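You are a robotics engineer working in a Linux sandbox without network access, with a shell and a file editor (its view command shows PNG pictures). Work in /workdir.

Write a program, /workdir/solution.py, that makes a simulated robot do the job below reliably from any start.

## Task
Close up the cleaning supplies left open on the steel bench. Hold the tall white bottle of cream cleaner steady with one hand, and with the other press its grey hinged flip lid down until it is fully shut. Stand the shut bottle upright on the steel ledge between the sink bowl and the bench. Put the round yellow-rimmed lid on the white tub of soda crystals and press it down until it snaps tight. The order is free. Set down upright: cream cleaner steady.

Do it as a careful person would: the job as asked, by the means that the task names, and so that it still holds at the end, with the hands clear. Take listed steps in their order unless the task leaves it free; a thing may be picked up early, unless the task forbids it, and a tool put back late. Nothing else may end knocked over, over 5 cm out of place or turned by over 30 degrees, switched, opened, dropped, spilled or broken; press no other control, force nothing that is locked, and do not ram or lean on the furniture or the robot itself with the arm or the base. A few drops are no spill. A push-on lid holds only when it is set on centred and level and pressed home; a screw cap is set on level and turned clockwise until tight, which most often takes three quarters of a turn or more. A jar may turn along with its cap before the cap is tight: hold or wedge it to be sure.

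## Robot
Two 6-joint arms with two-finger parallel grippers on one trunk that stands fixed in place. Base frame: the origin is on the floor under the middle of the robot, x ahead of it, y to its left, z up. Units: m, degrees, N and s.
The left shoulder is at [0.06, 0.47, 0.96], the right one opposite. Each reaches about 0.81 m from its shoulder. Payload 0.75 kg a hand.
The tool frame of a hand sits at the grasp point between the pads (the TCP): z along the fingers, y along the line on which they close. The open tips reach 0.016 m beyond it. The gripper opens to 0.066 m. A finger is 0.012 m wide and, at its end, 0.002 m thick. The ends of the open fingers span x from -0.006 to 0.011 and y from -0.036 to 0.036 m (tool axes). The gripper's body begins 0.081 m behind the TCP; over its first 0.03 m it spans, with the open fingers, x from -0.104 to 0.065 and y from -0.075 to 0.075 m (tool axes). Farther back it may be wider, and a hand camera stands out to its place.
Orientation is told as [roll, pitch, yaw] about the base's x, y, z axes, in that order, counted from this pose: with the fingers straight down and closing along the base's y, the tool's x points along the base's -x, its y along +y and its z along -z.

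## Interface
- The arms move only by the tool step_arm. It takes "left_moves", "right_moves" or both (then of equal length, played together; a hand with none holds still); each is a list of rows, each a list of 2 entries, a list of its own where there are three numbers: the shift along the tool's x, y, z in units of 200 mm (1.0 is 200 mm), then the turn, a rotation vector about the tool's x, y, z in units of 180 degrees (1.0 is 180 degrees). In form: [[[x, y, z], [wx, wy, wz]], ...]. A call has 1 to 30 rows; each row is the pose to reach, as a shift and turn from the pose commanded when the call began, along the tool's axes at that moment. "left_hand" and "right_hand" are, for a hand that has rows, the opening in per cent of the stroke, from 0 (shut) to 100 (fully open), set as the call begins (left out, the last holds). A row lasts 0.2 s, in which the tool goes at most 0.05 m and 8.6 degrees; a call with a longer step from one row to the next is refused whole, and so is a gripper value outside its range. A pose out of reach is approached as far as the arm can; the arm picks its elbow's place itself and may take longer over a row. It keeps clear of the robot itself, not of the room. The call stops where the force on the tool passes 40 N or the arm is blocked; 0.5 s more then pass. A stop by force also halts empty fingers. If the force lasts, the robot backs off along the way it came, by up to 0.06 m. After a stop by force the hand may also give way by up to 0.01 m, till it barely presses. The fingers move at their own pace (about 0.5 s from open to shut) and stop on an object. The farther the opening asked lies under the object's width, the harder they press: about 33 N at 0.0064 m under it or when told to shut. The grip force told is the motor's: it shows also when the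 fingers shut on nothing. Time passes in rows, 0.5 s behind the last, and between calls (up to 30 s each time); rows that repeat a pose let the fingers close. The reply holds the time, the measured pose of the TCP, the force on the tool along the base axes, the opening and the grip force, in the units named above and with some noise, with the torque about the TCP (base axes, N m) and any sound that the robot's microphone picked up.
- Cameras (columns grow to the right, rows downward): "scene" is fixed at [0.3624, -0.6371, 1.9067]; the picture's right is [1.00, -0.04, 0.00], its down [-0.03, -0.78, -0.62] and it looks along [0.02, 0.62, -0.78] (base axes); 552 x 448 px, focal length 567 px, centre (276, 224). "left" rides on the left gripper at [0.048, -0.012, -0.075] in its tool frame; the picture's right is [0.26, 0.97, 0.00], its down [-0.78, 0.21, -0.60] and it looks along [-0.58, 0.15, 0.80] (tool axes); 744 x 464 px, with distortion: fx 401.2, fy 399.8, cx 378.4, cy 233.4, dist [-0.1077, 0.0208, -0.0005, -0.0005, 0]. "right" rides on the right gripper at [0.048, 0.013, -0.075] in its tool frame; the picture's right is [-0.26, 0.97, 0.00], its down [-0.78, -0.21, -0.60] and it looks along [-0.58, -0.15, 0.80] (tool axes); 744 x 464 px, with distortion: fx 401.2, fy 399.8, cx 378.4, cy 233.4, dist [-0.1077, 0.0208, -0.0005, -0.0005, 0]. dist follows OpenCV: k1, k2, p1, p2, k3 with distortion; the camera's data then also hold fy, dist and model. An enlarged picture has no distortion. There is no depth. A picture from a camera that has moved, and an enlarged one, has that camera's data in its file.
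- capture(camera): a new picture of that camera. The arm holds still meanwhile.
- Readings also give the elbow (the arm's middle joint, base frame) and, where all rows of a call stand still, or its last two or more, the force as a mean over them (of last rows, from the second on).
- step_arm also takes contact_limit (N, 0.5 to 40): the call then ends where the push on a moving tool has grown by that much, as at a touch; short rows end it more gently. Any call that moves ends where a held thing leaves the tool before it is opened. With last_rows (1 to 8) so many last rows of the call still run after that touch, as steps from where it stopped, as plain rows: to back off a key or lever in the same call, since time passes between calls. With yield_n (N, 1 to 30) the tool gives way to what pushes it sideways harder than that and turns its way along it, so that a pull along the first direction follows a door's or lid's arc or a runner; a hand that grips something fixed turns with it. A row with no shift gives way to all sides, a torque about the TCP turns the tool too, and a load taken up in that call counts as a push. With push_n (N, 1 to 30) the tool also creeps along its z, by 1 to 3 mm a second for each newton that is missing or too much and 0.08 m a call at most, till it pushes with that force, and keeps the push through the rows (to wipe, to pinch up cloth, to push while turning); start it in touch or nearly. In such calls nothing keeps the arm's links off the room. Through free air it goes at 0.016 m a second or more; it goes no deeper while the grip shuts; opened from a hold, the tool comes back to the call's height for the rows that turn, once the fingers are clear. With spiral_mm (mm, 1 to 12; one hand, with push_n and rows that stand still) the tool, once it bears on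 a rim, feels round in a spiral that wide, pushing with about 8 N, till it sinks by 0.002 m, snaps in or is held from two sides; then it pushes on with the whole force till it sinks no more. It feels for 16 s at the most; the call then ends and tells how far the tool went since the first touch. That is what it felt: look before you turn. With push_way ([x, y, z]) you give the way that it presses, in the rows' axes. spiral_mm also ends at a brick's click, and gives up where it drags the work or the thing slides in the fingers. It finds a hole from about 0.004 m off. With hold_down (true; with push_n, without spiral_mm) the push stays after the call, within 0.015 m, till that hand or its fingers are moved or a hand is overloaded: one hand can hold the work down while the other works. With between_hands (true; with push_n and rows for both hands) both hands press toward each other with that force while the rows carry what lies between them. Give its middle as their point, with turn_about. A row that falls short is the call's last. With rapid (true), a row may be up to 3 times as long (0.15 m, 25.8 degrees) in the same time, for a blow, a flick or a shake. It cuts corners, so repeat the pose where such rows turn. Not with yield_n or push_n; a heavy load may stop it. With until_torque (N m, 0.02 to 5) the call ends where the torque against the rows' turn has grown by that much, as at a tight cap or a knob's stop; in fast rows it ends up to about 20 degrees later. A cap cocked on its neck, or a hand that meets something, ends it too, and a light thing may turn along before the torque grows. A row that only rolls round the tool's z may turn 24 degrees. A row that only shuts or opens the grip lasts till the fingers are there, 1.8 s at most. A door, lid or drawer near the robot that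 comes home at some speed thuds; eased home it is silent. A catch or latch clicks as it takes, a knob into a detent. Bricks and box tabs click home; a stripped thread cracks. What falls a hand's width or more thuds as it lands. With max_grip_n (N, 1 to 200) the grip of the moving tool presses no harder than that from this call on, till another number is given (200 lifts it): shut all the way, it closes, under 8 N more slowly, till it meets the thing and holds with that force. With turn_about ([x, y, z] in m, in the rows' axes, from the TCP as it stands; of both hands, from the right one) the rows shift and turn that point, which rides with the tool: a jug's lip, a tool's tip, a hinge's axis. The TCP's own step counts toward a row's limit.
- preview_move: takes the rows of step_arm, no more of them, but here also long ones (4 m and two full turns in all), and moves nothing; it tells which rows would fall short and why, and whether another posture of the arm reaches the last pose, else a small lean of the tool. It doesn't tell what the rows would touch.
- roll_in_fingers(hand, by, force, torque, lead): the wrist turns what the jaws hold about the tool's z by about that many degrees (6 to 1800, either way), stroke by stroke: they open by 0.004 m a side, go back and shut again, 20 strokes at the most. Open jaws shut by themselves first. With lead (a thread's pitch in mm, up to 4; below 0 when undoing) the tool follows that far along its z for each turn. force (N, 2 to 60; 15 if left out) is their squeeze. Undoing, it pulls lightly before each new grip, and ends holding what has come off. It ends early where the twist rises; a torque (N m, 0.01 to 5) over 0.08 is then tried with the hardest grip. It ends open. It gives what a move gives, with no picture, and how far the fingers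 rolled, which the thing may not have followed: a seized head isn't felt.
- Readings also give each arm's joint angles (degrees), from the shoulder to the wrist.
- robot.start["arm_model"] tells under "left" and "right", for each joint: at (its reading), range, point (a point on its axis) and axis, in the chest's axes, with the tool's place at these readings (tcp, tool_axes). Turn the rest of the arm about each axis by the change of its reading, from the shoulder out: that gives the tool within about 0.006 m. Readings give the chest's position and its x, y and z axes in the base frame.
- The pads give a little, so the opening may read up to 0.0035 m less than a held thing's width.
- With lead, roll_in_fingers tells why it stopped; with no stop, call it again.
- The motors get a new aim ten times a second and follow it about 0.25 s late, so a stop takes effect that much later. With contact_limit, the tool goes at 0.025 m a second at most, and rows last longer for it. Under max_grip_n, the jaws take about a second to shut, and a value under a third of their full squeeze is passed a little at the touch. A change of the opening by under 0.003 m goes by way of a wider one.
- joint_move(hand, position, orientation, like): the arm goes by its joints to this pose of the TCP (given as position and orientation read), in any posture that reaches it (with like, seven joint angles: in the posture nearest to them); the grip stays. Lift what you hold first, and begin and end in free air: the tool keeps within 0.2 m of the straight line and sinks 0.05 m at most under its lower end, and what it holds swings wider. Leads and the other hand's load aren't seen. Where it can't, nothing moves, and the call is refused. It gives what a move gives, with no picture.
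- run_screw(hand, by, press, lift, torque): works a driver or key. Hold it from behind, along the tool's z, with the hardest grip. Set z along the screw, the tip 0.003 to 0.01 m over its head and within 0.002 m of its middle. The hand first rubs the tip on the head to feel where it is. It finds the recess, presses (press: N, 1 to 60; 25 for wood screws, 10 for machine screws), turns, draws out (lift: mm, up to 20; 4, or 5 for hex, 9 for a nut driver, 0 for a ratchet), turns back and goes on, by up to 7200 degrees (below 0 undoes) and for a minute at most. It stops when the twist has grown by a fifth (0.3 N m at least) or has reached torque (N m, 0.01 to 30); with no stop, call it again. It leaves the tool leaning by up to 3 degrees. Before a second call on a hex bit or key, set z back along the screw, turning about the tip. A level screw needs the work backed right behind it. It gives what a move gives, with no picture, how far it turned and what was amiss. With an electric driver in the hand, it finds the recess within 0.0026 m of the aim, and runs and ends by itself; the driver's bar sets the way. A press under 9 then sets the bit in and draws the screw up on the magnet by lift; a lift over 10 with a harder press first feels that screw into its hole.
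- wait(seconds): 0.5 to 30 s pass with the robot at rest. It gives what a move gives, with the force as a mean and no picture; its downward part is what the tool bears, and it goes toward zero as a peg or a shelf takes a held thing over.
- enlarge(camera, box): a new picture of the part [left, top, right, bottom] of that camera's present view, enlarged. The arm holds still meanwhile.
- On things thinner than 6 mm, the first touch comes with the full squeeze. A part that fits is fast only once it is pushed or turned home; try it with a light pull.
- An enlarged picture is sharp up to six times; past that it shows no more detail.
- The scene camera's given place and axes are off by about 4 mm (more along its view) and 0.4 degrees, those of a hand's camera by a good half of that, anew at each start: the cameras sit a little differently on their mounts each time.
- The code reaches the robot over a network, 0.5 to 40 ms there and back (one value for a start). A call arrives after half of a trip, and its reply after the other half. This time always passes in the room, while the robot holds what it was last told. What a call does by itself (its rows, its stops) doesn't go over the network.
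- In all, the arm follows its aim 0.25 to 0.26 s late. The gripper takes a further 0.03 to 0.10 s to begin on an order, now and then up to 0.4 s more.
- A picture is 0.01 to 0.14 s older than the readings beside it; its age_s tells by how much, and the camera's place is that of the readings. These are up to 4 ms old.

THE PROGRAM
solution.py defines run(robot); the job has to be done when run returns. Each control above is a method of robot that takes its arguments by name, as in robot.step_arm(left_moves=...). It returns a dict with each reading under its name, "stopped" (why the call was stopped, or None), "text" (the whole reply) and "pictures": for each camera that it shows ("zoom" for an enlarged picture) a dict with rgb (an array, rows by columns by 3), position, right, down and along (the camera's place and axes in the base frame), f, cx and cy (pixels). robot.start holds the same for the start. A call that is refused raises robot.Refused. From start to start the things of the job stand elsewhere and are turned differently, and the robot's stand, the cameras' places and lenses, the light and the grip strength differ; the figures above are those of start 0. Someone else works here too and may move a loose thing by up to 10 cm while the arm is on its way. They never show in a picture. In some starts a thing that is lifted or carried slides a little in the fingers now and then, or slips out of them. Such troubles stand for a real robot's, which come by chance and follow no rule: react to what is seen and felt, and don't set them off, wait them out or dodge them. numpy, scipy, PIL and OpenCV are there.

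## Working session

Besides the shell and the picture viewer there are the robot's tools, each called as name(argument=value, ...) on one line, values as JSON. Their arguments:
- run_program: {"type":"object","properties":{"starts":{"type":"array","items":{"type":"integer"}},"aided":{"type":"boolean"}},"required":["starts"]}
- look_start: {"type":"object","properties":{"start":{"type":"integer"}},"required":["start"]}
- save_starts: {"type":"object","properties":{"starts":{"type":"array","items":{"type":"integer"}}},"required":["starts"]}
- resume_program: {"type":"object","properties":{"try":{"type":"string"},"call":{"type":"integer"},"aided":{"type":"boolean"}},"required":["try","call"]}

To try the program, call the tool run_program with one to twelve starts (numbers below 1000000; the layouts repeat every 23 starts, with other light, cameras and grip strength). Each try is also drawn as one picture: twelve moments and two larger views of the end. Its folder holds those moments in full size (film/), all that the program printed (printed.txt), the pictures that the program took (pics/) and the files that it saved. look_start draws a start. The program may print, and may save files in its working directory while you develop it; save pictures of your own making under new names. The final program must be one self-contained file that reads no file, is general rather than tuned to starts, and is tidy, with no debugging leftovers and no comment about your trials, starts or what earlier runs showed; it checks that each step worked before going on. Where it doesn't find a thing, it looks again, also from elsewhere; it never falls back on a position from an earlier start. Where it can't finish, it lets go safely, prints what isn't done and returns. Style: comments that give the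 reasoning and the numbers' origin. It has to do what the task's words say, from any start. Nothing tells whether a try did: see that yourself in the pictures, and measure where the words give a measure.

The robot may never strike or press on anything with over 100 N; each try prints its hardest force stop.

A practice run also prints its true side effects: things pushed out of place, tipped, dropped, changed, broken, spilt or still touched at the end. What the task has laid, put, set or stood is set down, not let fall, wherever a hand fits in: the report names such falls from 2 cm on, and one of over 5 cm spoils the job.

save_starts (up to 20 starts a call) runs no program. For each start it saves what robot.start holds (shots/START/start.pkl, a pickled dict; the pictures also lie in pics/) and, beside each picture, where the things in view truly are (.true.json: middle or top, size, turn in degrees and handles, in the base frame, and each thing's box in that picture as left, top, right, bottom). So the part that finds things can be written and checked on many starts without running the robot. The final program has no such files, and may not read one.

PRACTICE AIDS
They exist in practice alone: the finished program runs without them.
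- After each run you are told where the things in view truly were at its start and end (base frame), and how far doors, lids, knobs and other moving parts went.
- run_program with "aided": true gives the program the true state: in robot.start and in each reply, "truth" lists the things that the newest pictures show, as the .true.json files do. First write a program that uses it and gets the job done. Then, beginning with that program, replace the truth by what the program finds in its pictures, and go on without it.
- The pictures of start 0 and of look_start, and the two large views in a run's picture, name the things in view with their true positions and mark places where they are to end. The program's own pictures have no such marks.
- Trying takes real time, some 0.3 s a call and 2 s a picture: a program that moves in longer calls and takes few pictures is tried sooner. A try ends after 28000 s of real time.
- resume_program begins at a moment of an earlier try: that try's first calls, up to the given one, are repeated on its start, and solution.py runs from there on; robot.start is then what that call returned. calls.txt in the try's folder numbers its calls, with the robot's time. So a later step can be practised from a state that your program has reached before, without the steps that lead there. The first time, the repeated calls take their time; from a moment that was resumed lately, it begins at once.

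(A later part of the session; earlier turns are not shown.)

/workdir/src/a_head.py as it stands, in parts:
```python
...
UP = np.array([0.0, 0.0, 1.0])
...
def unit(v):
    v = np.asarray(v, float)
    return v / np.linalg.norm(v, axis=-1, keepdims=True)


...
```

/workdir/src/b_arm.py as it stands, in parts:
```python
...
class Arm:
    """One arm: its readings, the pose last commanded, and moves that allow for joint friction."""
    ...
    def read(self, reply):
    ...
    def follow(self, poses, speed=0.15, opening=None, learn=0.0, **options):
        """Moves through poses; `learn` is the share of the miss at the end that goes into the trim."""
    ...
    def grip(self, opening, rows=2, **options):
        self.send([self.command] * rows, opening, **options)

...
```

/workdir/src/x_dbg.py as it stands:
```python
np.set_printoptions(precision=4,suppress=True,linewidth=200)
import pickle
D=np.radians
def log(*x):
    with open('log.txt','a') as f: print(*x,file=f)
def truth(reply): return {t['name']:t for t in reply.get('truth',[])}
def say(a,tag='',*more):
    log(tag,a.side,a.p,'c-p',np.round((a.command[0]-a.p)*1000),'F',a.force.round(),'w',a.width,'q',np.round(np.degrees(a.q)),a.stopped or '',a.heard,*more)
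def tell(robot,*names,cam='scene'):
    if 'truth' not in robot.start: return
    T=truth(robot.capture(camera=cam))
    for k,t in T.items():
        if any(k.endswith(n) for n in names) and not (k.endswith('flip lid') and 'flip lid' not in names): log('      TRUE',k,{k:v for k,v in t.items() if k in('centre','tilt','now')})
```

```bash
cd /workdir && ls runs/030_start9 runs/030_start9/pics | head -90; grep -n "inset" -A100 runs/030_start9/log.txt | cut -c1-260 | head -50; echo ======; grep -n "inset" -A100 runs/030_start22/log.txt | cut -c1-260| head -50; echo =====;  grep -n "inset" -A100 runs/030_start8/log.txt | cut -c1-260 | head -60
```

```text
runs/030_start9:
calls.txt
film
film.png
log.txt
pics
printed.txt
solution.py

runs/030_start9/pics:
000_left.json
000_left.png
000_right.json
000_right.png
000_scene.json
000_scene.png
004_right.json
004_right.png
007_scene.json
007_scene.png
009_left.json
009_left.png
011_left.json
011_left.png
012_scene.json
012_scene.png
014_left.json
014_left.png
017_left.json
017_left.png
019_left.json
019_left.png
021_left.json
021_left.png
034_left.json
034_left.png
036_right.json
036_right.png
039_right.json
039_right.png
041_right.json
041_right.png
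044_left.json
044_left.png
047_left.json
047_left.png
049_left.json
049_left.png
070_left.json
070_left.png
071_left.json
071_left.png
075_scene.json
075_scene.png
076_zoom.json
076_zoom.png
078_right.json
078_right.png
079_right.json
079_right.png
081_right.json
081_right.png
090_right.json
090_right.png
091_right.json
091_right.png
095_right.json
095_right.png
111_zoom.json
111_zoom.png
112_scene.json
112_scene.png
113_scene.json
113_scene.png
114_zoom.json
114_zoom.png
116_right.json
116_right.png
118_right.json
118_right.png
120_right.json
120_right.png
122_right.json
122_right.png
125_right.json
125_right.png
130_zoom.json
130_zoom.png
131_scene.json
131_scene.png
41:inset 133
42-      TRUE soda crystals tub {'centre': [0.411, -0.128, 0.942], 'tilt': 0}
43-      TRUE lid {'centre': [0.42, -0.28, 0.893], 'tilt': 0}
44-  lid [ 0.4229 -0.2851  0.8944] [-0.2  2.4] 240
45-shoved right [ 0.3715 -0.2851  0.9103] c-p [-1.  2. 12.] F [12.  7. -3.] w 0.0398 q [ 35.   0. 121. -12.  46.  42.]  heard: click [-113.   -0.   -0.]
46-  lid [ 0.311  -0.2889  0.8955] [-0.3  4.9] 240
47-edges [0.286] [0.338]
48:inset 25
49-      TRUE soda crystals tub {'centre': [0.411, -0.128, 0.942], 'tilt': 0}
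50-      TRUE lid {'centre': [0.307, -0.284, 0.893], 'tilt': 0}
51-  lid [ 0.3138 -0.2738  0.9036] [-3.8 -2.7] 209
52-at rim right [ 0.2546 -0.2539  0.9062] c-p [2. 1. 7.] F [-2. 10. -9.] w 0.0358 q [ 88.  16. 140. -73.  81.  70.]  heard: click [-0.9  0.9  0.1]
53-pinched right [ 0.2549 -0.2538  0.9071] c-p [1. 1. 6.] F [-1.  9. -2.] w 0.0108 q [ 88.  16. 140. -73.  81.  70.]  heard: click
54-TROUBLE tub: the lid slipped out of the fingers
55-  watch: tub 0.93 [0.  0.5 0. ] lid None
56-      TRUE soda crystals tub {'centre': [0.411, -0.128, 0.942], 'tilt': 0}
57-tub 0.84 (array([ 0.4055, -0.1136,  0.9846]), array([ 0.0012, -0.0114,  0.9999]))
58-TROUBLE tub: the tub's lid is not to be seen on the bench
59-  watch: tub 0.93 [0.  0.5 0. ] lid None
60-      TRUE soda crystals tub {'centre': [0.411, -0.128, 0.942], 'tilt': 0}
61-tub 0.84 (array([ 0.4055, -0.1138,  0.9845]), array([ 0.001 , -0.0114,  0.9999]))
62-TROUBLE tub: the tub's lid is not to be seen on the bench
63-  watch: tub 0.93 [0.  0.5 0. ] lid None
64-      TRUE soda crystals tub {'centre': [0.411, -0.128, 0.942], 'tilt': 0}
65-tub 0.84 (array([ 0.4054, -0.1137,  0.9846]), array([ 0.0007, -0.0118,  0.9999]))
66-TROUBLE tub: the tub's lid is not to be seen on the bench
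======
41:inset 131
42-      TRUE soda crystals tub {'centre': [0.393, -0.126, 0.942], 'tilt': 0}
43-      TRUE lid {'centre': [0.42, -0.33, 0.893], 'tilt': 0}
44-  lid [ 0.4129 -0.3321  0.8939] [ 1.  -6.9] 233
45-shoved right [ 0.3615 -0.3315  0.9092] c-p [1. 1. 9.] F [12.  6. -3.] w 0.0396 q [ 29.  -5. 128. -11.  44.  36.]  heard: click [-111.   -0.   -0.]
46-  lid [ 0.2976 -0.3404  0.8964] [ 1.5 -5. ] 240
47-edges [0.264] [0.3912]
48:inset 18
49-      TRUE soda crystals tub {'centre': [0.393, -0.126, 0.942], 'tilt': 0}
50-      TRUE lid {'centre': [0.308, -0.344, 0.893], 'tilt': 0}
51-TROUBLE tub: the tub's lid is not where it was
52-  watch: tub 0.45 [-1.5 -3.   0. ] lid None
53-      TRUE soda crystals tub {'centre': [0.393, -0.126, 0.942], 'tilt': 0}
54-      TRUE lid {'centre': [0.308, -0.344, 0.893], 'tilt': 0}
55-tub 0.76 (array([ 0.3869, -0.1176,  0.9936]), array([-0.0038, -0.0131,  0.9999]))
56-  lid [ 0.2971 -0.3407  0.896 ] [ 1.4 -5.1] 240
57-edges [0.262] [0.3837]
58:inset 35
59-      TRUE soda crystals tub {'centre': [0.393, -0.126, 0.942], 'tilt': 0}
60-      TRUE lid {'centre': [0.308, -0.344, 0.893], 'tilt': 0}
61-  lid [ 0.2949 -0.3434  0.892 ] [ 2.5 -6.4] 227
62-shoved right [ 0.3394 -0.3429  0.9074] c-p [0. 2. 7.] F [12.  5.  2.] w 0.0398 q [ 29. -10. 133. -11.  43.  37.]  heard: click [-15.  -0.  -0.]
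63-TROUBLE tub: the tub's lid is not to be seen on the bench
64-  watch: tub 0.46 [-1.5 -3.   0. ] lid None
65-      TRUE soda crystals tub {'centre': [0.393, -0.126, 0.942], 'tilt': 0}
66-tub 0.75 (array([ 0.3868, -0.1176,  0.9937]), array([-0.003 , -0.0129,  0.9999]))
67-TROUBLE tub: the tub's lid is not to be seen on the bench
68-  watch: tub 0.46 [-1.5 -3.   0. ] lid None
69-      TRUE soda crystals tub {'centre': [0.393, -0.126, 0.942], 'tilt': 0}
70-tub 0.76 (array([ 0.3868, -0.1176,  0.9937]), array([-0.0035, -0.0125,  0.9999]))
71-TROUBLE tub: the tub's lid is not to be seen on the bench
=====
43:inset 132
44-      TRUE soda crystals tub {'centre': [0.464, -0.12, 0.942], 'tilt': 0}
45-      TRUE lid {'centre': [0.47, -0.28, 0.893], 'tilt': 0}
46-  lid [ 0.4657 -0.2868  0.8927] [ 2.4 -4.9] 233
47-shoved right [ 0.4118 -0.287   0.909 ] c-p [ 1.  2. 12.] F [15.  8. -1.] w 0.04 q [ 31.   6. 114. -11.  47.  38.]  heard: click [-112.   -0.   -0.]
48-  lid [ 0.3482 -0.2935  0.8972] [ 2.4 -3.5] 240
49-edges [0.326] [0.3124]
50:inset 22
51-      TRUE soda crystals tub {'centre': [0.464, -0.12, 0.942], 'tilt': 0}
52-      TRUE lid {'centre': [0.355, -0.292, 0.893], 'tilt': 0}
53-  lid [ 0.3514 -0.3286  0.8873] [ 1.5 -1.7] 111
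54-TROUBLE tub: the tub's lid is not where it was
55-  watch: tub 0.81 [0.5 1.  0. ] lid (array([-109.5, -170.8,  -98.9]), array([ 0.3, -0.2]), 140)
56-      TRUE soda crystals tub {'centre': [0.464, -0.12, 0.942], 'tilt': 0}
57-      TRUE lid {'centre': [0.355, -0.292, 0.893], 'tilt': 0}
58-tub 0.93 (array([ 0.4638, -0.1133,  0.9991]), array([-0.0092, -0.0007,  1.    ]))
59-  lid [ 0.3487 -0.2939  0.8972] [ 2.5 -3.5] 240
60-edges [0.332] [0.313]
61:inset 17
62-      TRUE soda crystals tub {'centre': [0.464, -0.12, 0.942], 'tilt': 0}
63-      TRUE lid {'centre': [0.355, -0.292, 0.893], 'tilt': 0}
64-  lid [ 0.3516 -0.3286  0.8871] [ 1.5 -1.7] 109
65-at rim right [ 0.2938 -0.31    0.8897] c-p [ 1. -1.  0.] F [-3.  4.  7.] w 0.036 q [ 76.  12. 150. -83.  72.  72.]  heard: click [ 0.5 -0.4  0.2]
66-pinched right [ 0.2938 -0.3102  0.8897] c-p [ 1. -1.  0.] F [-0.  3.  6.] w 0.0124 q [ 76.  12. 150. -83.  72.  72.]  heard: click
67-lifted right [ 0.3417 -0.3243  1.0422] c-p [1. 2. 9.] F [ 2.  2. -8.] w 0.0087 q [ 66. -10. 146. -95.  82.  48.]  heard: click
68-  watch: tub 0.85 [0.5 0.5 0. ] lid (array([-22.8,  34.4,  67.3]), array([-2.8,  2.1]), 234)
69-      TRUE soda crystals tub {'centre': [0.464, -0.12, 0.942], 'tilt': 0}
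70-      TRUE lid {'centre': [0.441, -0.086, 1.059], 'tilt': 4}
71-  gap 56.6 miss [-5.4 29.7  0. ]
72-  watch: tub 0.86 [0.5 0.5 0. ] lid (array([-14.1,   7. ,  33.9]), array([-2.2,  2.6]), 235)
73-      TRUE soda crystals tub {'centre': [0.464, -0.12, 0.942], 'tilt': 0}
74-      TRUE lid {'centre': [0.449, -0.113, 1.025], 'tilt': 4}
75-  gap 23.6 miss [3.3 2.4 0. ]
76-  watch: tub 0.82 [0.5 0.5 0. ] lid (array([-15.3,   4.1,  24.9]), array([-2.3,  2.4]), 235)
77-      TRUE soda crystals tub {'centre': [0.464, -0.12, 0.942], 'tilt': 0}
78-      TRUE lid {'centre': [0.448, -0.117, 1.016], 'tilt': 4}
79-  gap 14.5 miss [ 2.1 -0.6  0. ]
80-laid right [ 0.3915 -0.131   0.9853] c-p [-1.  2.  3.] F [2. 3. 6.] w 0.0087 q [ 70.  28. 105. -92.  85.  44.]  heard: click
81-  watch: tub 0.68 [0.5 0.5 0. ] lid (array([-17.5,   5. ,   6.7]), array([-6.4,  1.3]), 240)
82-      TRUE soda crystals tub {'centre': [0.464, -0.12, 0.942], 'tilt': 0}
83-      TRUE lid {'centre': [0.446, -0.116, 0.998], 'tilt': 7}
84-  lid [ 0.4442 -0.12    1.0002] [-2.7 -2.6] 240
85-shoved right [ 0.3999 -0.1115  1.0027] c-p [ 8. -1.  6.] F [-16. -12.  -4.] w 0.0001 q [47. 11. 90. -2. 54.  5.]  heard: click [23. -6. -0.]
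86-press right [ 0.4673 -0.1265  1.0175] c-p [ -1.  -0. -10.] F [ 6.  5. 20.] w 0.0001 q [40. 18. 78.  1. 58. -4.]  
87-press right [ 0.467  -0.1267  1.0162] c-p [ -4.   4. -17.] F [ 8.  2. 24.] w 0.0001 q [40. 17. 80.  1. 56. -4.]  heard: snap
88-  watch: tub 0.75 [3.  2.5 0. ] lid (array([2.9, 2.2, 2.5]), array([ 0.3, -0.1]), 240)
89-      TRUE soda crystals tub {'centre': [0.467, -0.118, 0.942], 'tilt': 0}
90-      TRUE lid {'centre': [0.467, -0.118, 0.994], 'tilt': 0}
```

```bash
cd /workdir && ls runs/030_start22/pics | grep png | tail -32 | tr '\n' ' '; echo; ls runs/030_start8/pics | grep png | tail -32 | tr '\n' ' '; echo; sed -n 88,115p runs/030_start9/calls.txt | cut -c1-220; cat runs/030_start9/printed.txt; cat src/d_lid.py; cat tools/mont.py tools/lib.py
```

```text
090_right.png 094_right.png 100_zoom.png 101_scene.png 102_scene.png 103_zoom.png 105_right.png 106_right.png 108_right.png 117_right.png 119_right.png 121_right.png 123_right.png 125_right.png 131_zoom.png 132_scene.png 133_scene.png 134_zoom.png 136_right.png 138_right.png 140_right.png 142_right.png 145_right.png 150_zoom.png 151_scene.png 152_scene.png 153_zoom.png 155_right.png 157_right.png 159_right.png 161_right.png 164_right.png 
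043_right.png 046_left.png 048_left.png 051_left.png 075_left.png 076_left.png 080_scene.png 081_zoom.png 083_right.png 084_right.png 086_right.png 095_right.png 096_right.png 100_right.png 106_zoom.png 107_scene.png 108_scene.png 109_zoom.png 111_right.png 112_right.png 116_right.png 126_zoom.png 127_scene.png 129_zoom.png 130_scene.png 132_zoom.png 133_scene.png 140_zoom.png 141_scene.png 143_right.png 156_zoom.png 157_scene.png 
88 125.0 s step_arm
89 125.9 s step_arm
90 130.4 s step_arm
91 131.1 s step_arm
92 131.2 s enlarge
93 131.2 s capture
94 131.2 s capture
95 131.4 s enlarge
96 133.3 s step_arm
97 133.3 s capture
98 134.3 s step_arm
99 134.3 s capture
100 136.1 s step_arm
101 136.1 s capture
102 137.7 s step_arm
103 137.7 s capture
104 139.8 s step_arm
105 139.8 s capture
106 140.5 s step_arm
107 141.5 s step_arm
108 144.4 s step_arm
109 145.1 s step_arm
110 145.1 s enlarge
111 145.2 s capture
112 145.3 s capture
113 145.5 s enlarge
114 147.4 s step_arm
115 147.4 s capture
tub: the lid slipped out of the fingers
tub: the tub's lid is not to be seen on the bench
tub: the tub's lid is not to be seen on the bench
tub: the tub's lid is not to be seen on the bench
Not done: the tub is not closed
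# ---------------------------------------------------------------- the tub's lid in pictures

LID_RADIUS = 0.058
BAND_RADII = (0.0483, 0.0421)                       # the label's blue band, outside and inside


def lid_colours(view):
    red, green, blue = np.moveaxis(view.rgb, 2, 0)
    yellow = (red > 1.7 * blue + 15) & (green > 1.35 * blue + 10) & (red > 0.95 * green) & (green > 0.55 * red)
    navy = (blue > 1.4 * red + 10) & (blue > 1.15 * green)
    return yellow, navy


def band_edges(view, centre, normal, reach):
    """Pixels on the outer and the inner edge of the blue band, near where a pose puts them."""
    angles = np.linspace(0, 2 * np.pi, 120, endpoint=False)
    edges = []
    for radius, outward in zip(BAND_RADII, (1, -1)):
        pixels = view.pixels(ring(centre, radius + outward * np.linspace(-reach, reach, 31), angles, normal))
        colour = sample(view.rgb, pixels)
        dark, bright = colour[:4].mean(0), colour[-4:].mean(0)
        good = (view.inside(pixels).all(0) & (dark[:, 2] > 1.15 * dark[:, 0] + 5)
                & (bright[:, 0] > 1.4 * dark[:, 0] + 15))
        rise = np.maximum(bright[:, 0] - dark[:, 0], 1)
        at = np.clip(np.sum(np.clip((bright[:, 0] - colour[..., 0]) / rise, 0, 1), 0) - 0.5, 0, 29.99)
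        k, spoke = at.astype(int), np.arange(len(angles))
        edge = pixels[k, spoke] + (at - k)[:, None] * (pixels[k + 1, spoke] - pixels[k, spoke])
        edges.append(edge[good])
    return edges


def fit_rings(view, edges, radii, centre, normal, spread, noise):
    """The pose of concentric circles from edge pixels; `spread` (rad) is the doubt in `normal`."""
    rays = view.rays(np.concatenate(edges))
    radius = np.concatenate([np.full(len(e), r) for e, r in zip(edges, radii)])
    axes = levelled(normal)

    def pose(x):
        return centre + x[:3] / 1000, unit(normal + (x[3] * axes[:, 0] + x[4] * axes[:, 1]) / 100)

    def misfit(x):
        middle, n = pose(x)
        spokes = view.eye + rays * (((middle - view.eye) @ n) / (rays @ n))[:, None] - middle
        return np.r_[(np.linalg.norm(spokes, axis=1) - radius) / noise, x[3:] / 100 / spread]

    fit = least_squares(misfit, np.zeros(5), loss="soft_l1")
    return (*pose(fit.x), np.abs(fit.fun[:-2]) * noise)


def find_lid(view, height, normal=UP, spread=0.1):
    """Middle and normal of the lid's label, or None. `height` is only a first guess at its z."""
    yellow, navy = lid_colours(view)
    border = navy & ndimage.binary_dilation(yellow, iterations=3)
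    groups, count = ndimage.label(ndimage.binary_dilation(border, iterations=3))
    sizes = np.bincount(groups[border], minlength=count + 1)
    best = None
    for group in np.argsort(-sizes)[:3]:
        if sizes[group] < 40:
            break
        pixels = np.argwhere(border & (groups == group))[:, ::-1].astype(float)
        pixels = pixels[::len(pixels) // 200 + 1]
        flat = view.on_plane(pixels, height * UP)
        a, b, c = np.linalg.lstsq(np.c_[2 * flat[:, :2], np.ones(len(flat))], np.sum(flat[:, :2] ** 2, 1), rcond=None)[0]
        size = np.sqrt(max(c + a * a + b * b, 1e-6)) / BAND_RADII[0]
        if not 0.4 < size < 2.5:
            continue
        centre = view.eye + (np.array([a, b, height]) - view.eye) / size
        centre, tilted, _ = fit_rings(view, [pixels], [BAND_RADII[0] - 0.0005], centre, normal, spread / 4, 0.001)
        for reach in (0.003, 0.0025, 0.0022):
            edges = band_edges(view, centre, tilted, reach)
            if min(map(len, edges)) < 25:
                break
            centre, tilted, miss = fit_rings(view, edges, BAND_RADII, centre, tilted, spread, 0.0002)
        else:
            fitting = int(np.sum(miss < 0.0004))
            if fitting > 60 and (best is None or fitting > best[2]):
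                best = (centre, tilted, fitting)
    return best


import sys
from PIL import Image, ImageDraw
# usage: mont.py out cols scale files...
out,cols,sc=sys.argv[1],int(sys.argv[2]),float(sys.argv[3])
fs=sys.argv[4:]
ims=[Image.open(f).convert('RGB') for f in fs]
w=int(max(i.width for i in ims)*sc);h=int(max(i.height for i in ims)*sc)
rows=(len(ims)+cols-1)//cols
W=Image.new('RGB',(w*cols,h*rows))
d=ImageDraw.Draw(W)
for k,i in enumerate(ims):
    W.paste(i.resize((int(i.width*sc),int(i.height*sc)),Image.LANCZOS),((k%cols)*w,(k//cols)*h))
    d.text(((k%cols)*w+3,(k//cols)*h+3),'/'.join(fs[k].split('/')[-3::2]),fill=(255,255,0))
W.save(out)
import glob,sys,re,ast,time
sys.path.insert(0,'/workdir/tools')
from geo import load,truth as truth_of
for f in sorted(glob.glob('/workdir/src/[a-w]_*.py')): exec(open(f).read())
np.set_printoptions(precision=4,suppress=True,linewidth=200)
def V(f): return View(load(f))
def save(name,ims,cols):
    h=max(i.shape[0] for i in ims); w=max(i.shape[1] for i in ims)
    rows=(len(ims)+cols-1)//cols; W=np.zeros((rows*h,cols*w,3),np.uint8)
    for k,i in enumerate(ims):
        i=np.clip(i,0,255).astype(np.uint8)
        if i.ndim==2: i=np.dstack([i]*3)
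        W[k//cols*h:k//cols*h+i.shape[0],k%cols*w:k%cols*w+i.shape[1]]=i
    cv2.imwrite(name,W[...,::-1])
def dots(im,px,col=(255,0,0),r=1):
    for p in np.reshape(px,(-1,2)): cv2.circle(im,(int(round(p[0]*16)),int(round(p[1]*16))),r*16,col,-1,cv2.LINE_AA,4)
```

```bash
cd /workdir && python tools/mont.py view/a.png 3 0.7 runs/030_start22/pics/090_right.png runs/030_start22/pics/094_right.png runs/030_start22/pics/105_right.png runs/030_start8/pics/095_right.png runs/030_start8/pics/100_right.png runs/030_start9/pics/095_right.png; cat runs/030_start9/calls.txt | sed -n 70,92p; ls runs/030_start9/film
```

```text
70 96.7 s step_arm
71 100.5 s step_arm
72 101.2 s step_arm
73 102.1 s step_arm
74 104.3 s step_arm
75 104.3 s capture
76 104.9 s capture
77 109.1 s step_arm
78 110.6 s step_arm
79 110.6 s capture
80 112.0 s step_arm
81 113.0 s step_arm
82 114.9 s step_arm
83 116.6 s step_arm
84 119.5 s step_arm
85 121.4 s step_arm
86 123.3 s step_arm
87 124.2 s step_arm
88 125.0 s step_arm
89 125.9 s step_arm
90 130.4 s step_arm
91 131.1 s step_arm
92 131.2 s enlarge
00_0s.png
01_13s.png
02_29s.png
03_48s.png
04_68s.png
05_88s.png
06_95s.png
07_115s.png
08_131s.png
09_145s.png
10_159s.png
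11_173s.png
```

View /workdir/view/a.png

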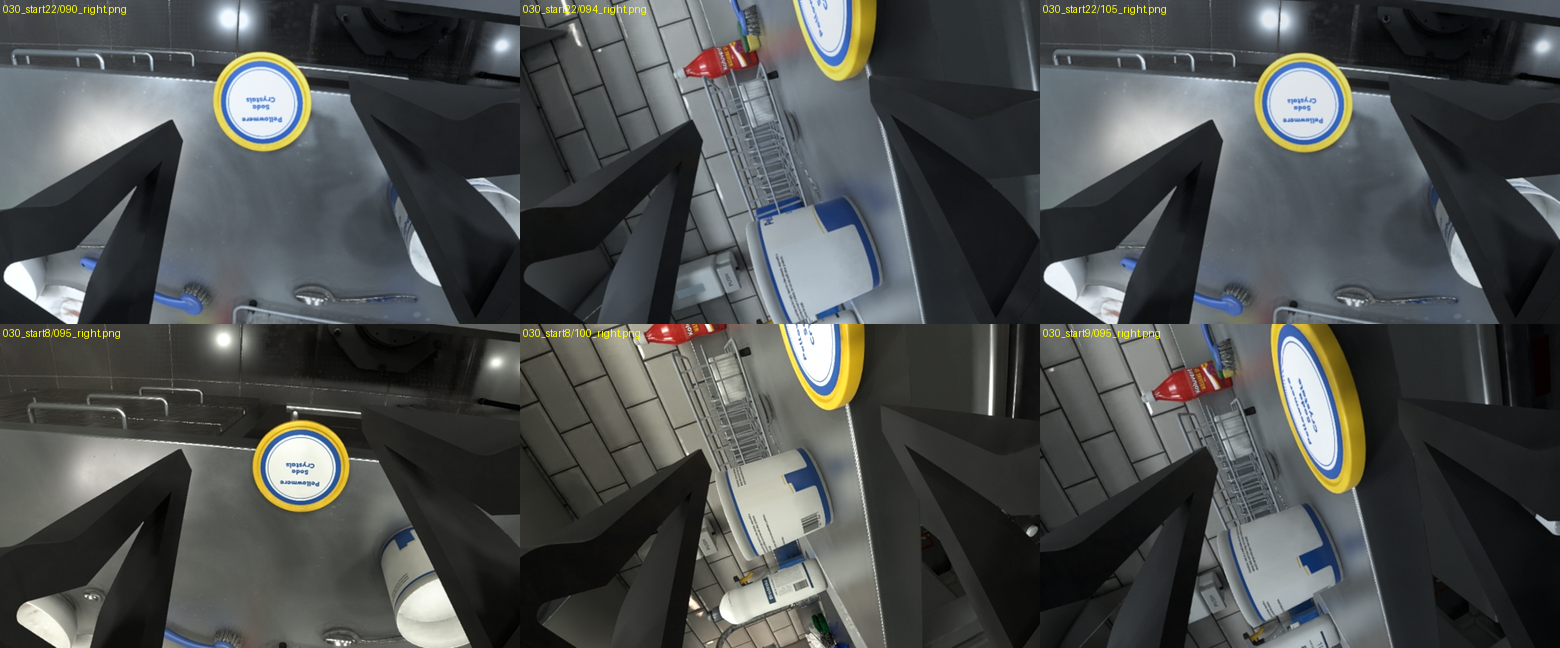

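```bash
cd /workdir && cat build.sh; ls /tmp/*.py | head -30; python tools/mont.py view/a.png 3 0.9 runs/030_start9/film/07_115s.png runs/030_start9/film/08_131s.png runs/030_start22/film/0[789]*.png runs/030_start22/film/10*.png
```

```text
#!/bin/bash
# build.sh [body|dbg] -> solution.py ; lines ending in #dbg are dropped from the final
cd /workdir
if [ "$1" = dbg ]; then cat src/[a-w]_*.py src/x_dbg.py src/z_*.py > solution.py
elif [ -n "$1" ]; then cat src/[a-w]_*.py src/x_dbg.py src/z_*.py $1 > solution.py
else cat src/[a-w]_*.py src/z_*.py | grep -v '#dbg$' > solution.py; fi
python -m py_compile solution.py
/tmp/a.py
/tmp/b.py
/tmp/body.py
/tmp/common.py
/tmp/fitdims.py
/tmp/lag.py
/tmp/pick.py
/tmp/t.py
```

View /workdir/view/a.png

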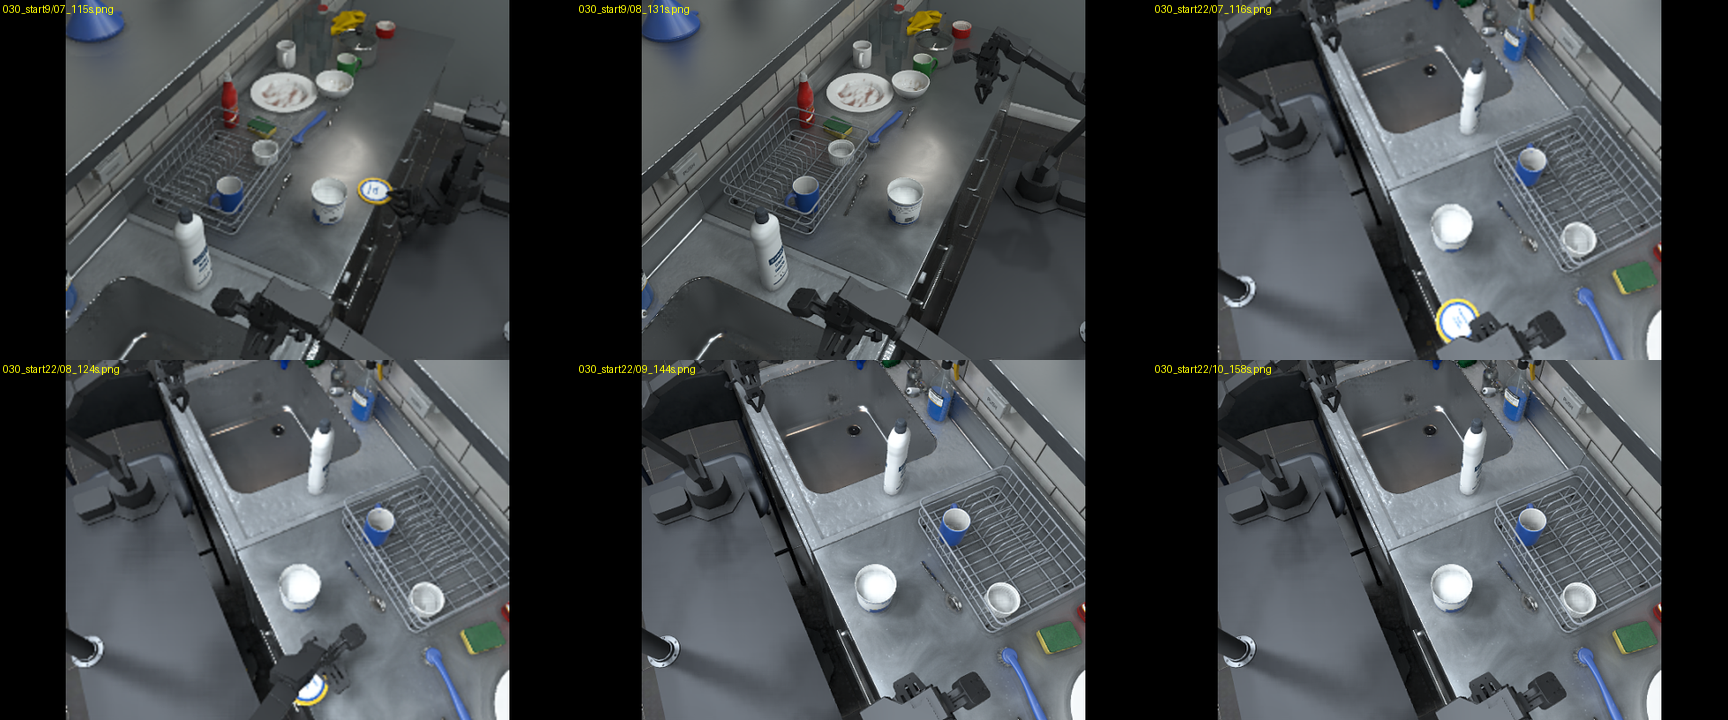

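```bash
cd /workdir && cat > /tmp/body.py <<'EOF'

def run(robot):
    log({k:v for k,v in robot.start.items() if k.startswith('right') or k=='text'})
    tell(robot,'lid')
    r=robot.capture(camera='right')
    robot.enlarge(camera='scene',box=[200,200,300,300])
EOF
./build.sh /tmp/body.py
```

```text
(no output)
```

resume_program(try="030_start9", call=84, aided=true)

```text
start 9: the program ran to its end; ended at 119 s after 3 calls; force stops 0; side effects: tub with lid/cap is still touched; picture: runs/031_start9/film.png
truly, at the start (base frame, m): cream cleaner bottle middle [0.401, 0.096, 1.036], turned 52.0 degrees; cream cleaner flip lid middle [0.389, 0.096, 1.193], turned to 50.0 degrees (shut 0.0, open 165.0); sink ledge top [0.64, 0.245, 0.88], turned -90.0 degrees; soda crystals tub middle [0.411, -0.128, 0.942], turned 105.0 degrees; lid middle [0.42, -0.28, 0.893], turned -90.0 degrees; teaspoon middle [0.58, -0.585, 0.895], turned -88.0 degrees; dish brush middle [0.628, -0.48, 0.908], turned 86.0 degrees
truly, at the end (base frame, m): cream cleaner bottle middle [0.644, 0.251, 1.028], turned 88.0 degrees; cream cleaner flip lid middle [0.644, 0.251, 1.177], turned to -0.0 degrees (shut 0.0, open 165.0); soda crystals tub middle [0.411, -0.128, 0.942], turned 105.0 degrees; lid middle [0.353, -0.297, 1.027], turned -84.0 degrees; spoon middle [0.58, -0.13, 0.897], turned -86.0 degrees; dish brush middle [0.628, -0.48, 0.908], turned 86.0 degrees; ramekin middle [0.695, -0.25, 0.935], turned -90.0 degrees; glasswasher program dial middle [0.313, -0.09, 0.647], turned to 0.0 degrees (shut 0.0, open 240.0)
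truly, parts that move: cream cleaner flip lid turns from 0 (shut) to 165 (open) degrees: 50 at the start, -0 to 50 on the way, -0 at the end; dish soap dispenser push pad slides from 0 (shut) to 12 (open) mm: -0 at the start, -0 to -0 on the way, -0 at the end; tap lever turns from 0 (shut) to 38 (open) degrees: 0 at the start, 0 to 0 on the way, 0 at the end; tap spout turns from -55 (shut) to 55 (open) degrees: 0 at the start, 0 to 0 on the way, 0 at the end; glasswasher program dial turns from 0 (shut) to 240 (open) degrees: 0 at the start, 0 to 0 on the way, 0 at the end; top drawer slides from 0 (shut) to 420 (open) mm: 0 at the start, 0 to 0 on the way, 0 at the end
```

```bash
cd /workdir && cat runs/031_start9/log.txt | cut -c1-1200; ls runs/031_start9/pics | tail; python tools/mont.py view/a.png 2 1 runs/031_start9/pics/*_right.png runs/031_start9/pics/*zoom.png; grep -h "^lifted\|^pinched" runs/0{29,30}_*/log.txt | sed 's/.*\(w [0-9.]*\).*/\1/' | paste - - | tr '\n' ';'
```

```text
{'text': "t: 119.0\nleft_position: [0.2966, 0.4709, 1.159]\nleft_orientation: [0.4, 0.0, 0.6]\nleft_contact_force: [2.7, -0.6, -0.1]\nleft_wrist_torque: [-0.03, -0.1, 0.0]\nleft_grip_width: 0.0661\nleft_grip_force: 0.0\nleft_joint angles: [0.1, -20.1, 0.0, 91.4, -0.4, 108.8, 0.5]\nleft_elbow: [0.0133, 0.4699, 1.2623]\nright_position: [0.3026, -0.2676, 1.0585]\nright_orientation: [-92.6, -3.7, 74.9]\nright_contact_force: [-0.9, 1.2, -9.9]\nright_wrist_torque: [0.09, 0.4, 0.14]\nright_grip_width: 0.0075\nright_grip_force: 32.6\nright_joint angles: [78.9, -2.1, 0.0, 137.2, -88.9, 94.8, 48.8]\nright_elbow: [0.0665, -0.4228, 1.2653]\nright joints allow a turn about the tool's z of: [120.0, -220.0]\nchest position: [-0.0001, -0.0001, 0.96]\nchest axes: [[1.0, 0.0, 0.0], [0.0, 1.0, 0.0],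 [0.0, 0.0, 1.0]]", 'right_position': [0.3026, -0.2676, 1.0585], 'right_orientation': [-92.6, -3.7, 74.9], 'right_contact_force': [-0.9, 1.2, -9.9], 'right_wrist_torque': [0.09, 0.4, 0.14], 'right_grip_width': 0.0075, 'right_grip_force': 32.6, 'right_joint angles': [78.9, -2.1, 0.0, 137.2, -88.9, 94.8, 48.8], 'right_elbow': [0.0665, -0.4228, 1.2653], "right joints allow a turn about the tool's z of": [120.
      TRUE lid {'centre': [0.353, -0.297, 1.027], 'tilt': 24}
104_scene.json
104_scene.png
105_right.json
105_right.png
106_zoom.json
106_zoom.png
w 0.011	w 0.0082;w 0.0113	w 0.0077;w 0.0117	w 0.0074;w 0.0113	w 0.0076;w 0.0108	w 0.0083;w 0.0124	w 0.0087;w 0.0108	;grep: runs/029_*/log.txt: No such file or directory
```

View /workdir/view/a.png

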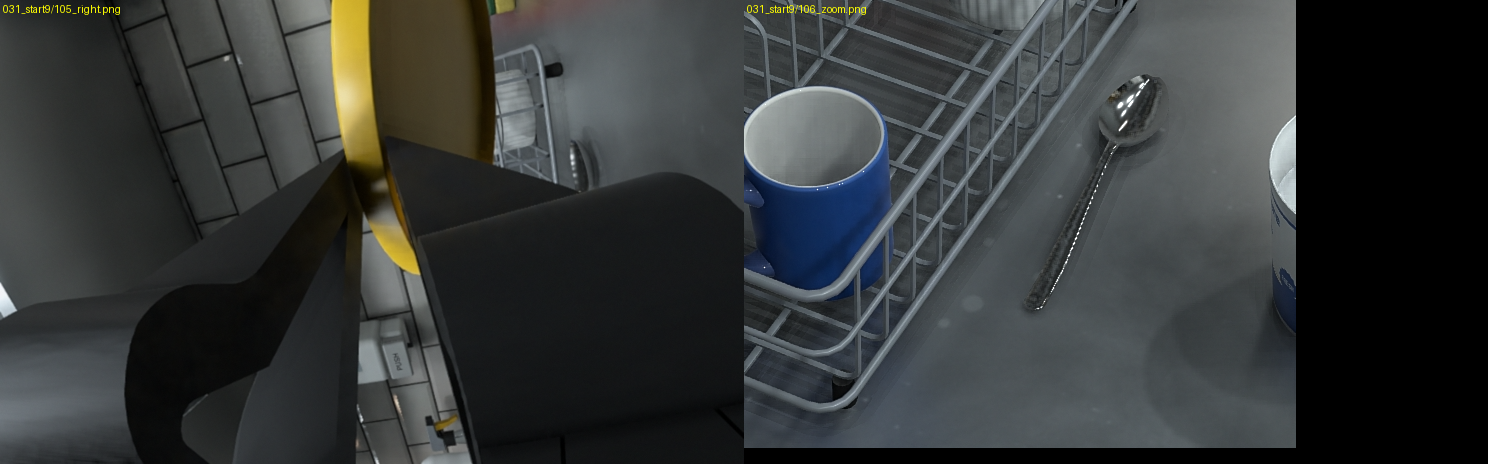

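```bash
cd /workdir && tail -7 runs/031_start9/calls.txt; grep -A3 "^lifted" runs/030_*/log.txt | grep -E "lifted|TRUE lid|watch" | cut -c1-200; ls runs/029_start0
```

```text
81 112.5 s step_arm
82 114.4 s step_arm
83 116.1 s step_arm
84 119.0 s step_arm
85 119.0 s capture
86 119.1 s capture
87 119.1 s enlarge
runs/030_start12/log.txt:lifted right [ 0.2414 -0.2778  1.0495] c-p [0. 1. 7.] F [  0.   1. -10.] w 0.0082 q [ 93.  -5. 140. -77. 102.  47.]  heard: click
runs/030_start12/log.txt-  watch: tub 0.96 [1. 0. 0.] lid (array([-16.8, -10. ,  50.5]), array([ 0.7, -0.4]), 236)
runs/030_start12/log.txt-      TRUE lid {'centre': [0.402, -0.135, 1.049], 'tilt': 1}
runs/030_start13/log.txt:lifted right [ 0.2364 -0.2153  1.0477] c-p [-0.  0. 12.] F [  1.   0. -10.] w 0.0077 q [ 94.   2. 131. -79.  99.  48.]  heard: click
runs/030_start13/log.txt-  watch: tub 0.66 [0.  0.5 0. ] lid (array([-10.2, -22.1,  50.7]), array([ 2.7, -1.6]), 234)
runs/030_start13/log.txt-      TRUE lid {'centre': [0.361, -0.096, 1.043], 'tilt': 3}
runs/030_start19/log.txt:lifted right [ 0.2904 -0.2803  1.0506] c-p [-1.  1. 11.] F [  3.  -0. -11.] w 0.0074 q [ 81.  -5. 140. -85.  94.  45.]  heard: click
runs/030_start19/log.txt-  watch: tub 0.81 [0.  0.5 0. ] lid (array([-19.6,   4.2,  53.8]), array([ 2.9, -0.8]), 229)
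runs/030_start19/log.txt-      TRUE lid {'centre': [0.367, -0.103, 1.046], 'tilt': 3}
runs/030_start3/log.txt:lifted right [ 0.2382 -0.2241  1.0456] c-p [-1.  1. 10.] F [  3.  -1. -10.] w 0.0076 q [ 94.  -0. 132. -78.  98.  42.]  heard: click
runs/030_start3/log.txt-  watch: tub 0.46 [-2. -2.  0.] lid (array([-16. ,  -7.3,  55. ]), array([ 2.8, -0.9]), 235)
runs/030_start3/log.txt-      TRUE lid {'centre': [0.353, -0.069, 1.047], 'tilt': 3}
runs/030_start7/log.txt:lifted right [ 0.3432 -0.3238  1.0513] c-p [-0.  1. 12.] F [ 0.  1. -9.] w 0.0083 q [ 66.  -3. 139. -90.  91.  48.]  heard: click
runs/030_start7/log.txt-  watch: tub 0.85 [ 0.  -0.5  0. ] lid (array([-9.8,  2.5, 54.8]), array([1.2, 0.7]), 235)
runs/030_start7/log.txt-      TRUE lid {'centre': [0.502, -0.158, 1.048], 'tilt': 1}
runs/030_start8/log.txt:lifted right [ 0.3417 -0.3243  1.0422] c-p [1. 2. 9.] F [ 2.  2. -8.] w 0.0087 q [ 66. -10. 146. -95.  82.  48.]  heard: click
runs/030_start8/log.txt-  watch: tub 0.85 [0.5 0.5 0. ] lid (array([-22.8,  34.4,  67.3]), array([-2.8,  2.1]), 234)
runs/030_start8/log.txt-      TRUE lid {'centre': [0.441, -0.086, 1.059], 'tilt': 4}
calls.txt
film
film.png
pics
printed.txt
solution.py
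```

```bash
cd /workdir && cat > /tmp/common.py <<'EOF'

def revive(robot, side='right'):
    r=robot.capture(camera=side)
    robot.start.update({k:v for k,v in r.items() if k!='truth'})
    return Arm(robot,side)
def peek(robot,a,tag):
    r=robot.capture(camera=a.side); a.read(r)
    t=truth(r).get('lid') or truth(robot.capture(camera='scene')).get('lid')
    log(tag,a.p,'w',a.width,'F',a.force,{k:v for k,v in (t or {}).items() if k in('centre','tilt','turn','yaw')})
EOF
cat /tmp/common.py > /tmp/body.py; cat >> /tmp/body.py <<'EOF'

def run(robot):
    a=revive(robot)
    peek(robot,a,'rim')
    a.grip(0.0,rows=5)
    peek(robot,a,'pinched')
    start,pinched=a.pose
    ahead=unit(pinched[:,2]*[1,1,0])
    inward=start+.05*ahead
    for p in (start+.01*UP,start+.02*UP,start+.03*UP+.025*ahead,inward+.04*UP,inward+.06*UP,inward+.09*UP):
        a.follow([(p,pinched)],0.1)
        peek(robot,a,'lift')
EOF
./build.sh /tmp/body.py
```

```text
(no output)
```

resume_program(try="030_start9", call=82, aided=true)

```text
start 9: the program crashed; ended at 115 s after 3 calls; force stops 0; side effects: none; picture: runs/032_start9/film.png
truly, at the start (base frame, m): cream cleaner bottle middle [0.401, 0.096, 1.036], turned 52.0 degrees; cream cleaner flip lid middle [0.389, 0.096, 1.193], turned to 50.0 degrees (shut 0.0, open 165.0); sink ledge top [0.64, 0.245, 0.88], turned -90.0 degrees; soda crystals tub middle [0.411, -0.128, 0.942], turned 105.0 degrees; lid middle [0.42, -0.28, 0.893], turned -90.0 degrees; teaspoon middle [0.58, -0.585, 0.895], turned -88.0 degrees; dish brush middle [0.628, -0.48, 0.908], turned 86.0 degrees
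truly, at the end (base frame, m): cream cleaner bottle middle [0.644, 0.251, 1.028], turned 88.0 degrees; cream cleaner flip lid middle [0.644, 0.251, 1.177], turned to -0.0 degrees (shut 0.0, open 165.0); soda crystals tub middle [0.411, -0.128, 0.942], turned 105.0 degrees; lid middle [0.306, -0.284, 0.893], turned -82.0 degrees; glasswasher program dial middle [0.313, -0.09, 0.647], turned to 0.0 degrees (shut 0.0, open 240.0); spoon middle [0.58, -0.13, 0.897], turned -86.0 degrees; dish brush middle [0.628, -0.48, 0.908], turned 86.0 degrees; ramekin middle [0.695, -0.25, 0.935], turned -90.0 degrees
truly, parts that move: cream cleaner flip lid turns from 0 (shut) to 165 (open) degrees: 50 at the start, -0 to 50 on the way, -0 at the end; dish soap dispenser push pad slides from 0 (shut) to 12 (open) mm: -0 at the start, -0 to -0 on the way, -0 at the end; tap lever turns from 0 (shut) to 38 (open) degrees: 0 at the start, 0 to 0 on the way, 0 at the end; tap spout turns from -55 (shut) to 55 (open) degrees: 0 at the start, 0 to 0 on the way, 0 at the end; glasswasher program dial turns from 0 (shut) to 240 (open) degrees: 0 at the start, 0 to 0 on the way, 0 at the end; top drawer slides from 0 (shut) to 420 (open) mm: 0 at the start, 0 to 0 on the way, 0 at the end
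Traceback (most recent call last):
  File "solution.py", line 1403, in run
    peek(robot,a,'rim')
    ~~~~^^^^^^^^^^^^^^^
  File "solution.py", line 1397, in peek
    r=robot.capture(camera=a.side); a.read(r)
                                    ~~~~~~^^^
  File "solution.py", line 132, in read
    self.p = np.array(reply[side + "_position"])
                      ~~~~~^^^^^^^^^^^^^^^^^^^^
KeyError: 'right_position'
```

```bash
cd /workdir && cat runs/032_start9/log.txt; python tools/mont.py view/a.png 4 0.6 $(ls runs/032_start9/pics/*_right.png | tail -8)
```

```text
cat: runs/032_start9/log.txt: No such file or directory
```

View /workdir/view/a.png

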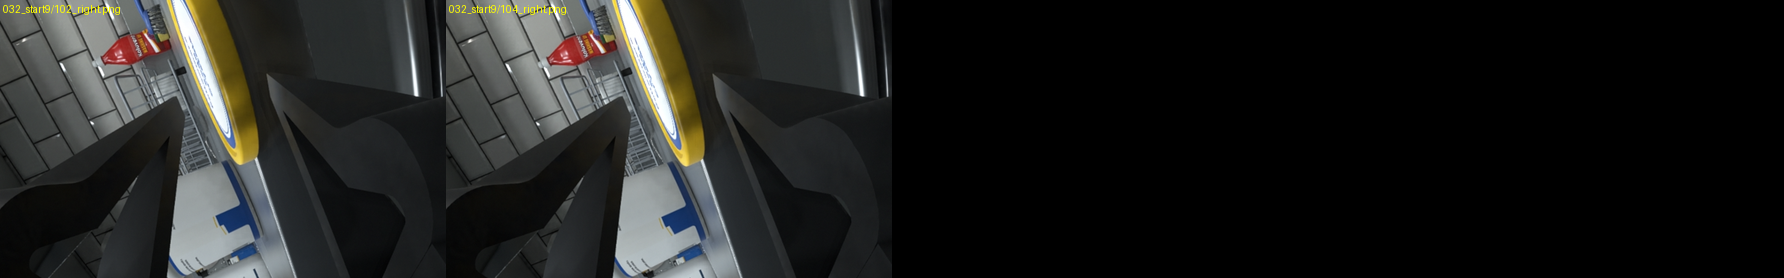

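```bash
cd /workdir && sed -i 's/; a.read(r)//' /tmp/common.py /tmp/body.py && ./build.sh /tmp/body.py
```

```text
(no output)
```

resume_program(try="030_start9", call=82, aided=true)

```text
start 9: the program ran to its end; ended at 122 s after 17 calls; force stops 0; side effects: tub with lid/cap is still touched; picture: runs/033_start9/film.png
truly, at the start (base frame, m): cream cleaner bottle middle [0.401, 0.096, 1.036], turned 52.0 degrees; cream cleaner flip lid middle [0.389, 0.096, 1.193], turned to 50.0 degrees (shut 0.0, open 165.0); sink ledge top [0.64, 0.245, 0.88], turned -90.0 degrees; soda crystals tub middle [0.411, -0.128, 0.942], turned 105.0 degrees; lid middle [0.42, -0.28, 0.893], turned -90.0 degrees; teaspoon middle [0.58, -0.585, 0.895], turned -88.0 degrees; dish brush middle [0.628, -0.48, 0.908], turned 86.0 degrees
truly, at the end (base frame, m): cream cleaner bottle middle [0.644, 0.251, 1.028], turned 88.0 degrees; cream cleaner flip lid middle [0.644, 0.251, 1.177], turned to -0.0 degrees (shut 0.0, open 165.0); soda crystals tub middle [0.411, -0.128, 0.942], turned 105.0 degrees; lid middle [0.354, -0.293, 0.968], turned -83.0 degrees; spoon middle [0.58, -0.13, 0.897], turned -86.0 degrees; dish brush middle [0.628, -0.48, 0.908], turned 86.0 degrees; glasswasher program dial middle [0.313, -0.09, 0.647], turned to 0.0 degrees (shut 0.0, open 240.0); ramekin middle [0.695, -0.25, 0.935], turned -90.0 degrees; teaspoon middle [0.58, -0.585, 0.895], turned -88.0 degrees
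truly, parts that move: cream cleaner flip lid turns from 0 (shut) to 165 (open) degrees: 50 at the start, -0 to 50 on the way, -0 at the end; glasswasher program dial turns from 0 (shut) to 240 (open) degrees: 0 at the start, 0 to 0 on the way, 0 at the end
```

```bash
cd /workdir && cat runs/033_start9/log.txt; python tools/mont.py view/a.png 4 0.6 $(ls runs/033_start9/pics/*_right.png | tail -8)
```

```text
rim [ 0.2545 -0.2547  0.9061] w 0.0361 F [1.2 0.4 4. ] {'centre': [0.306, -0.284, 0.893], 'yaw': -82.0, 'tilt': 0}
pinched [ 0.2544 -0.2548  0.9061] w 0.0116 F [ 0.  -3.3  6.4] {'centre': [0.308, -0.284, 0.895], 'yaw': -82.0, 'tilt': 2}
lift [ 0.255  -0.2536  0.916 ] w 0.0104 F [ 0.2 -2.5 -8.3] {'centre': [0.308, -0.283, 0.9], 'yaw': -82.0, 'tilt': 7}
lift [ 0.2546 -0.254   0.9268] w 0.0092 F [ 3.4 10.5 -7.7] {'centre': [0.306, -0.283, 0.906], 'yaw': -82.0, 'tilt': 13}
lift [ 0.2773 -0.2585  0.9374] w 0.0082 F [-2.2 11.5 -6.3] {'centre': [0.328, -0.287, 0.911], 'yaw': -83.0, 'tilt': 19}
lift [ 0.3021 -0.2654  0.9463] w 0.0082 F [ 1.  12.  -9.5] {'centre': [0.352, -0.293, 0.919], 'yaw': -83.0, 'tilt': 19}
lift [ 0.3024 -0.2666  0.9668] w 0.0082 F [  0.7   0.2 -11.1] {'centre': [0.352, -0.295, 0.94], 'yaw': -83.0, 'tilt': 19}
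lift [ 0.303  -0.2664  0.9962] w 0.0082 F [ -0.2   1.  -10.7] {'centre': [0.354, -0.293, 0.968], 'yaw': -83.0, 'tilt': 19}
```

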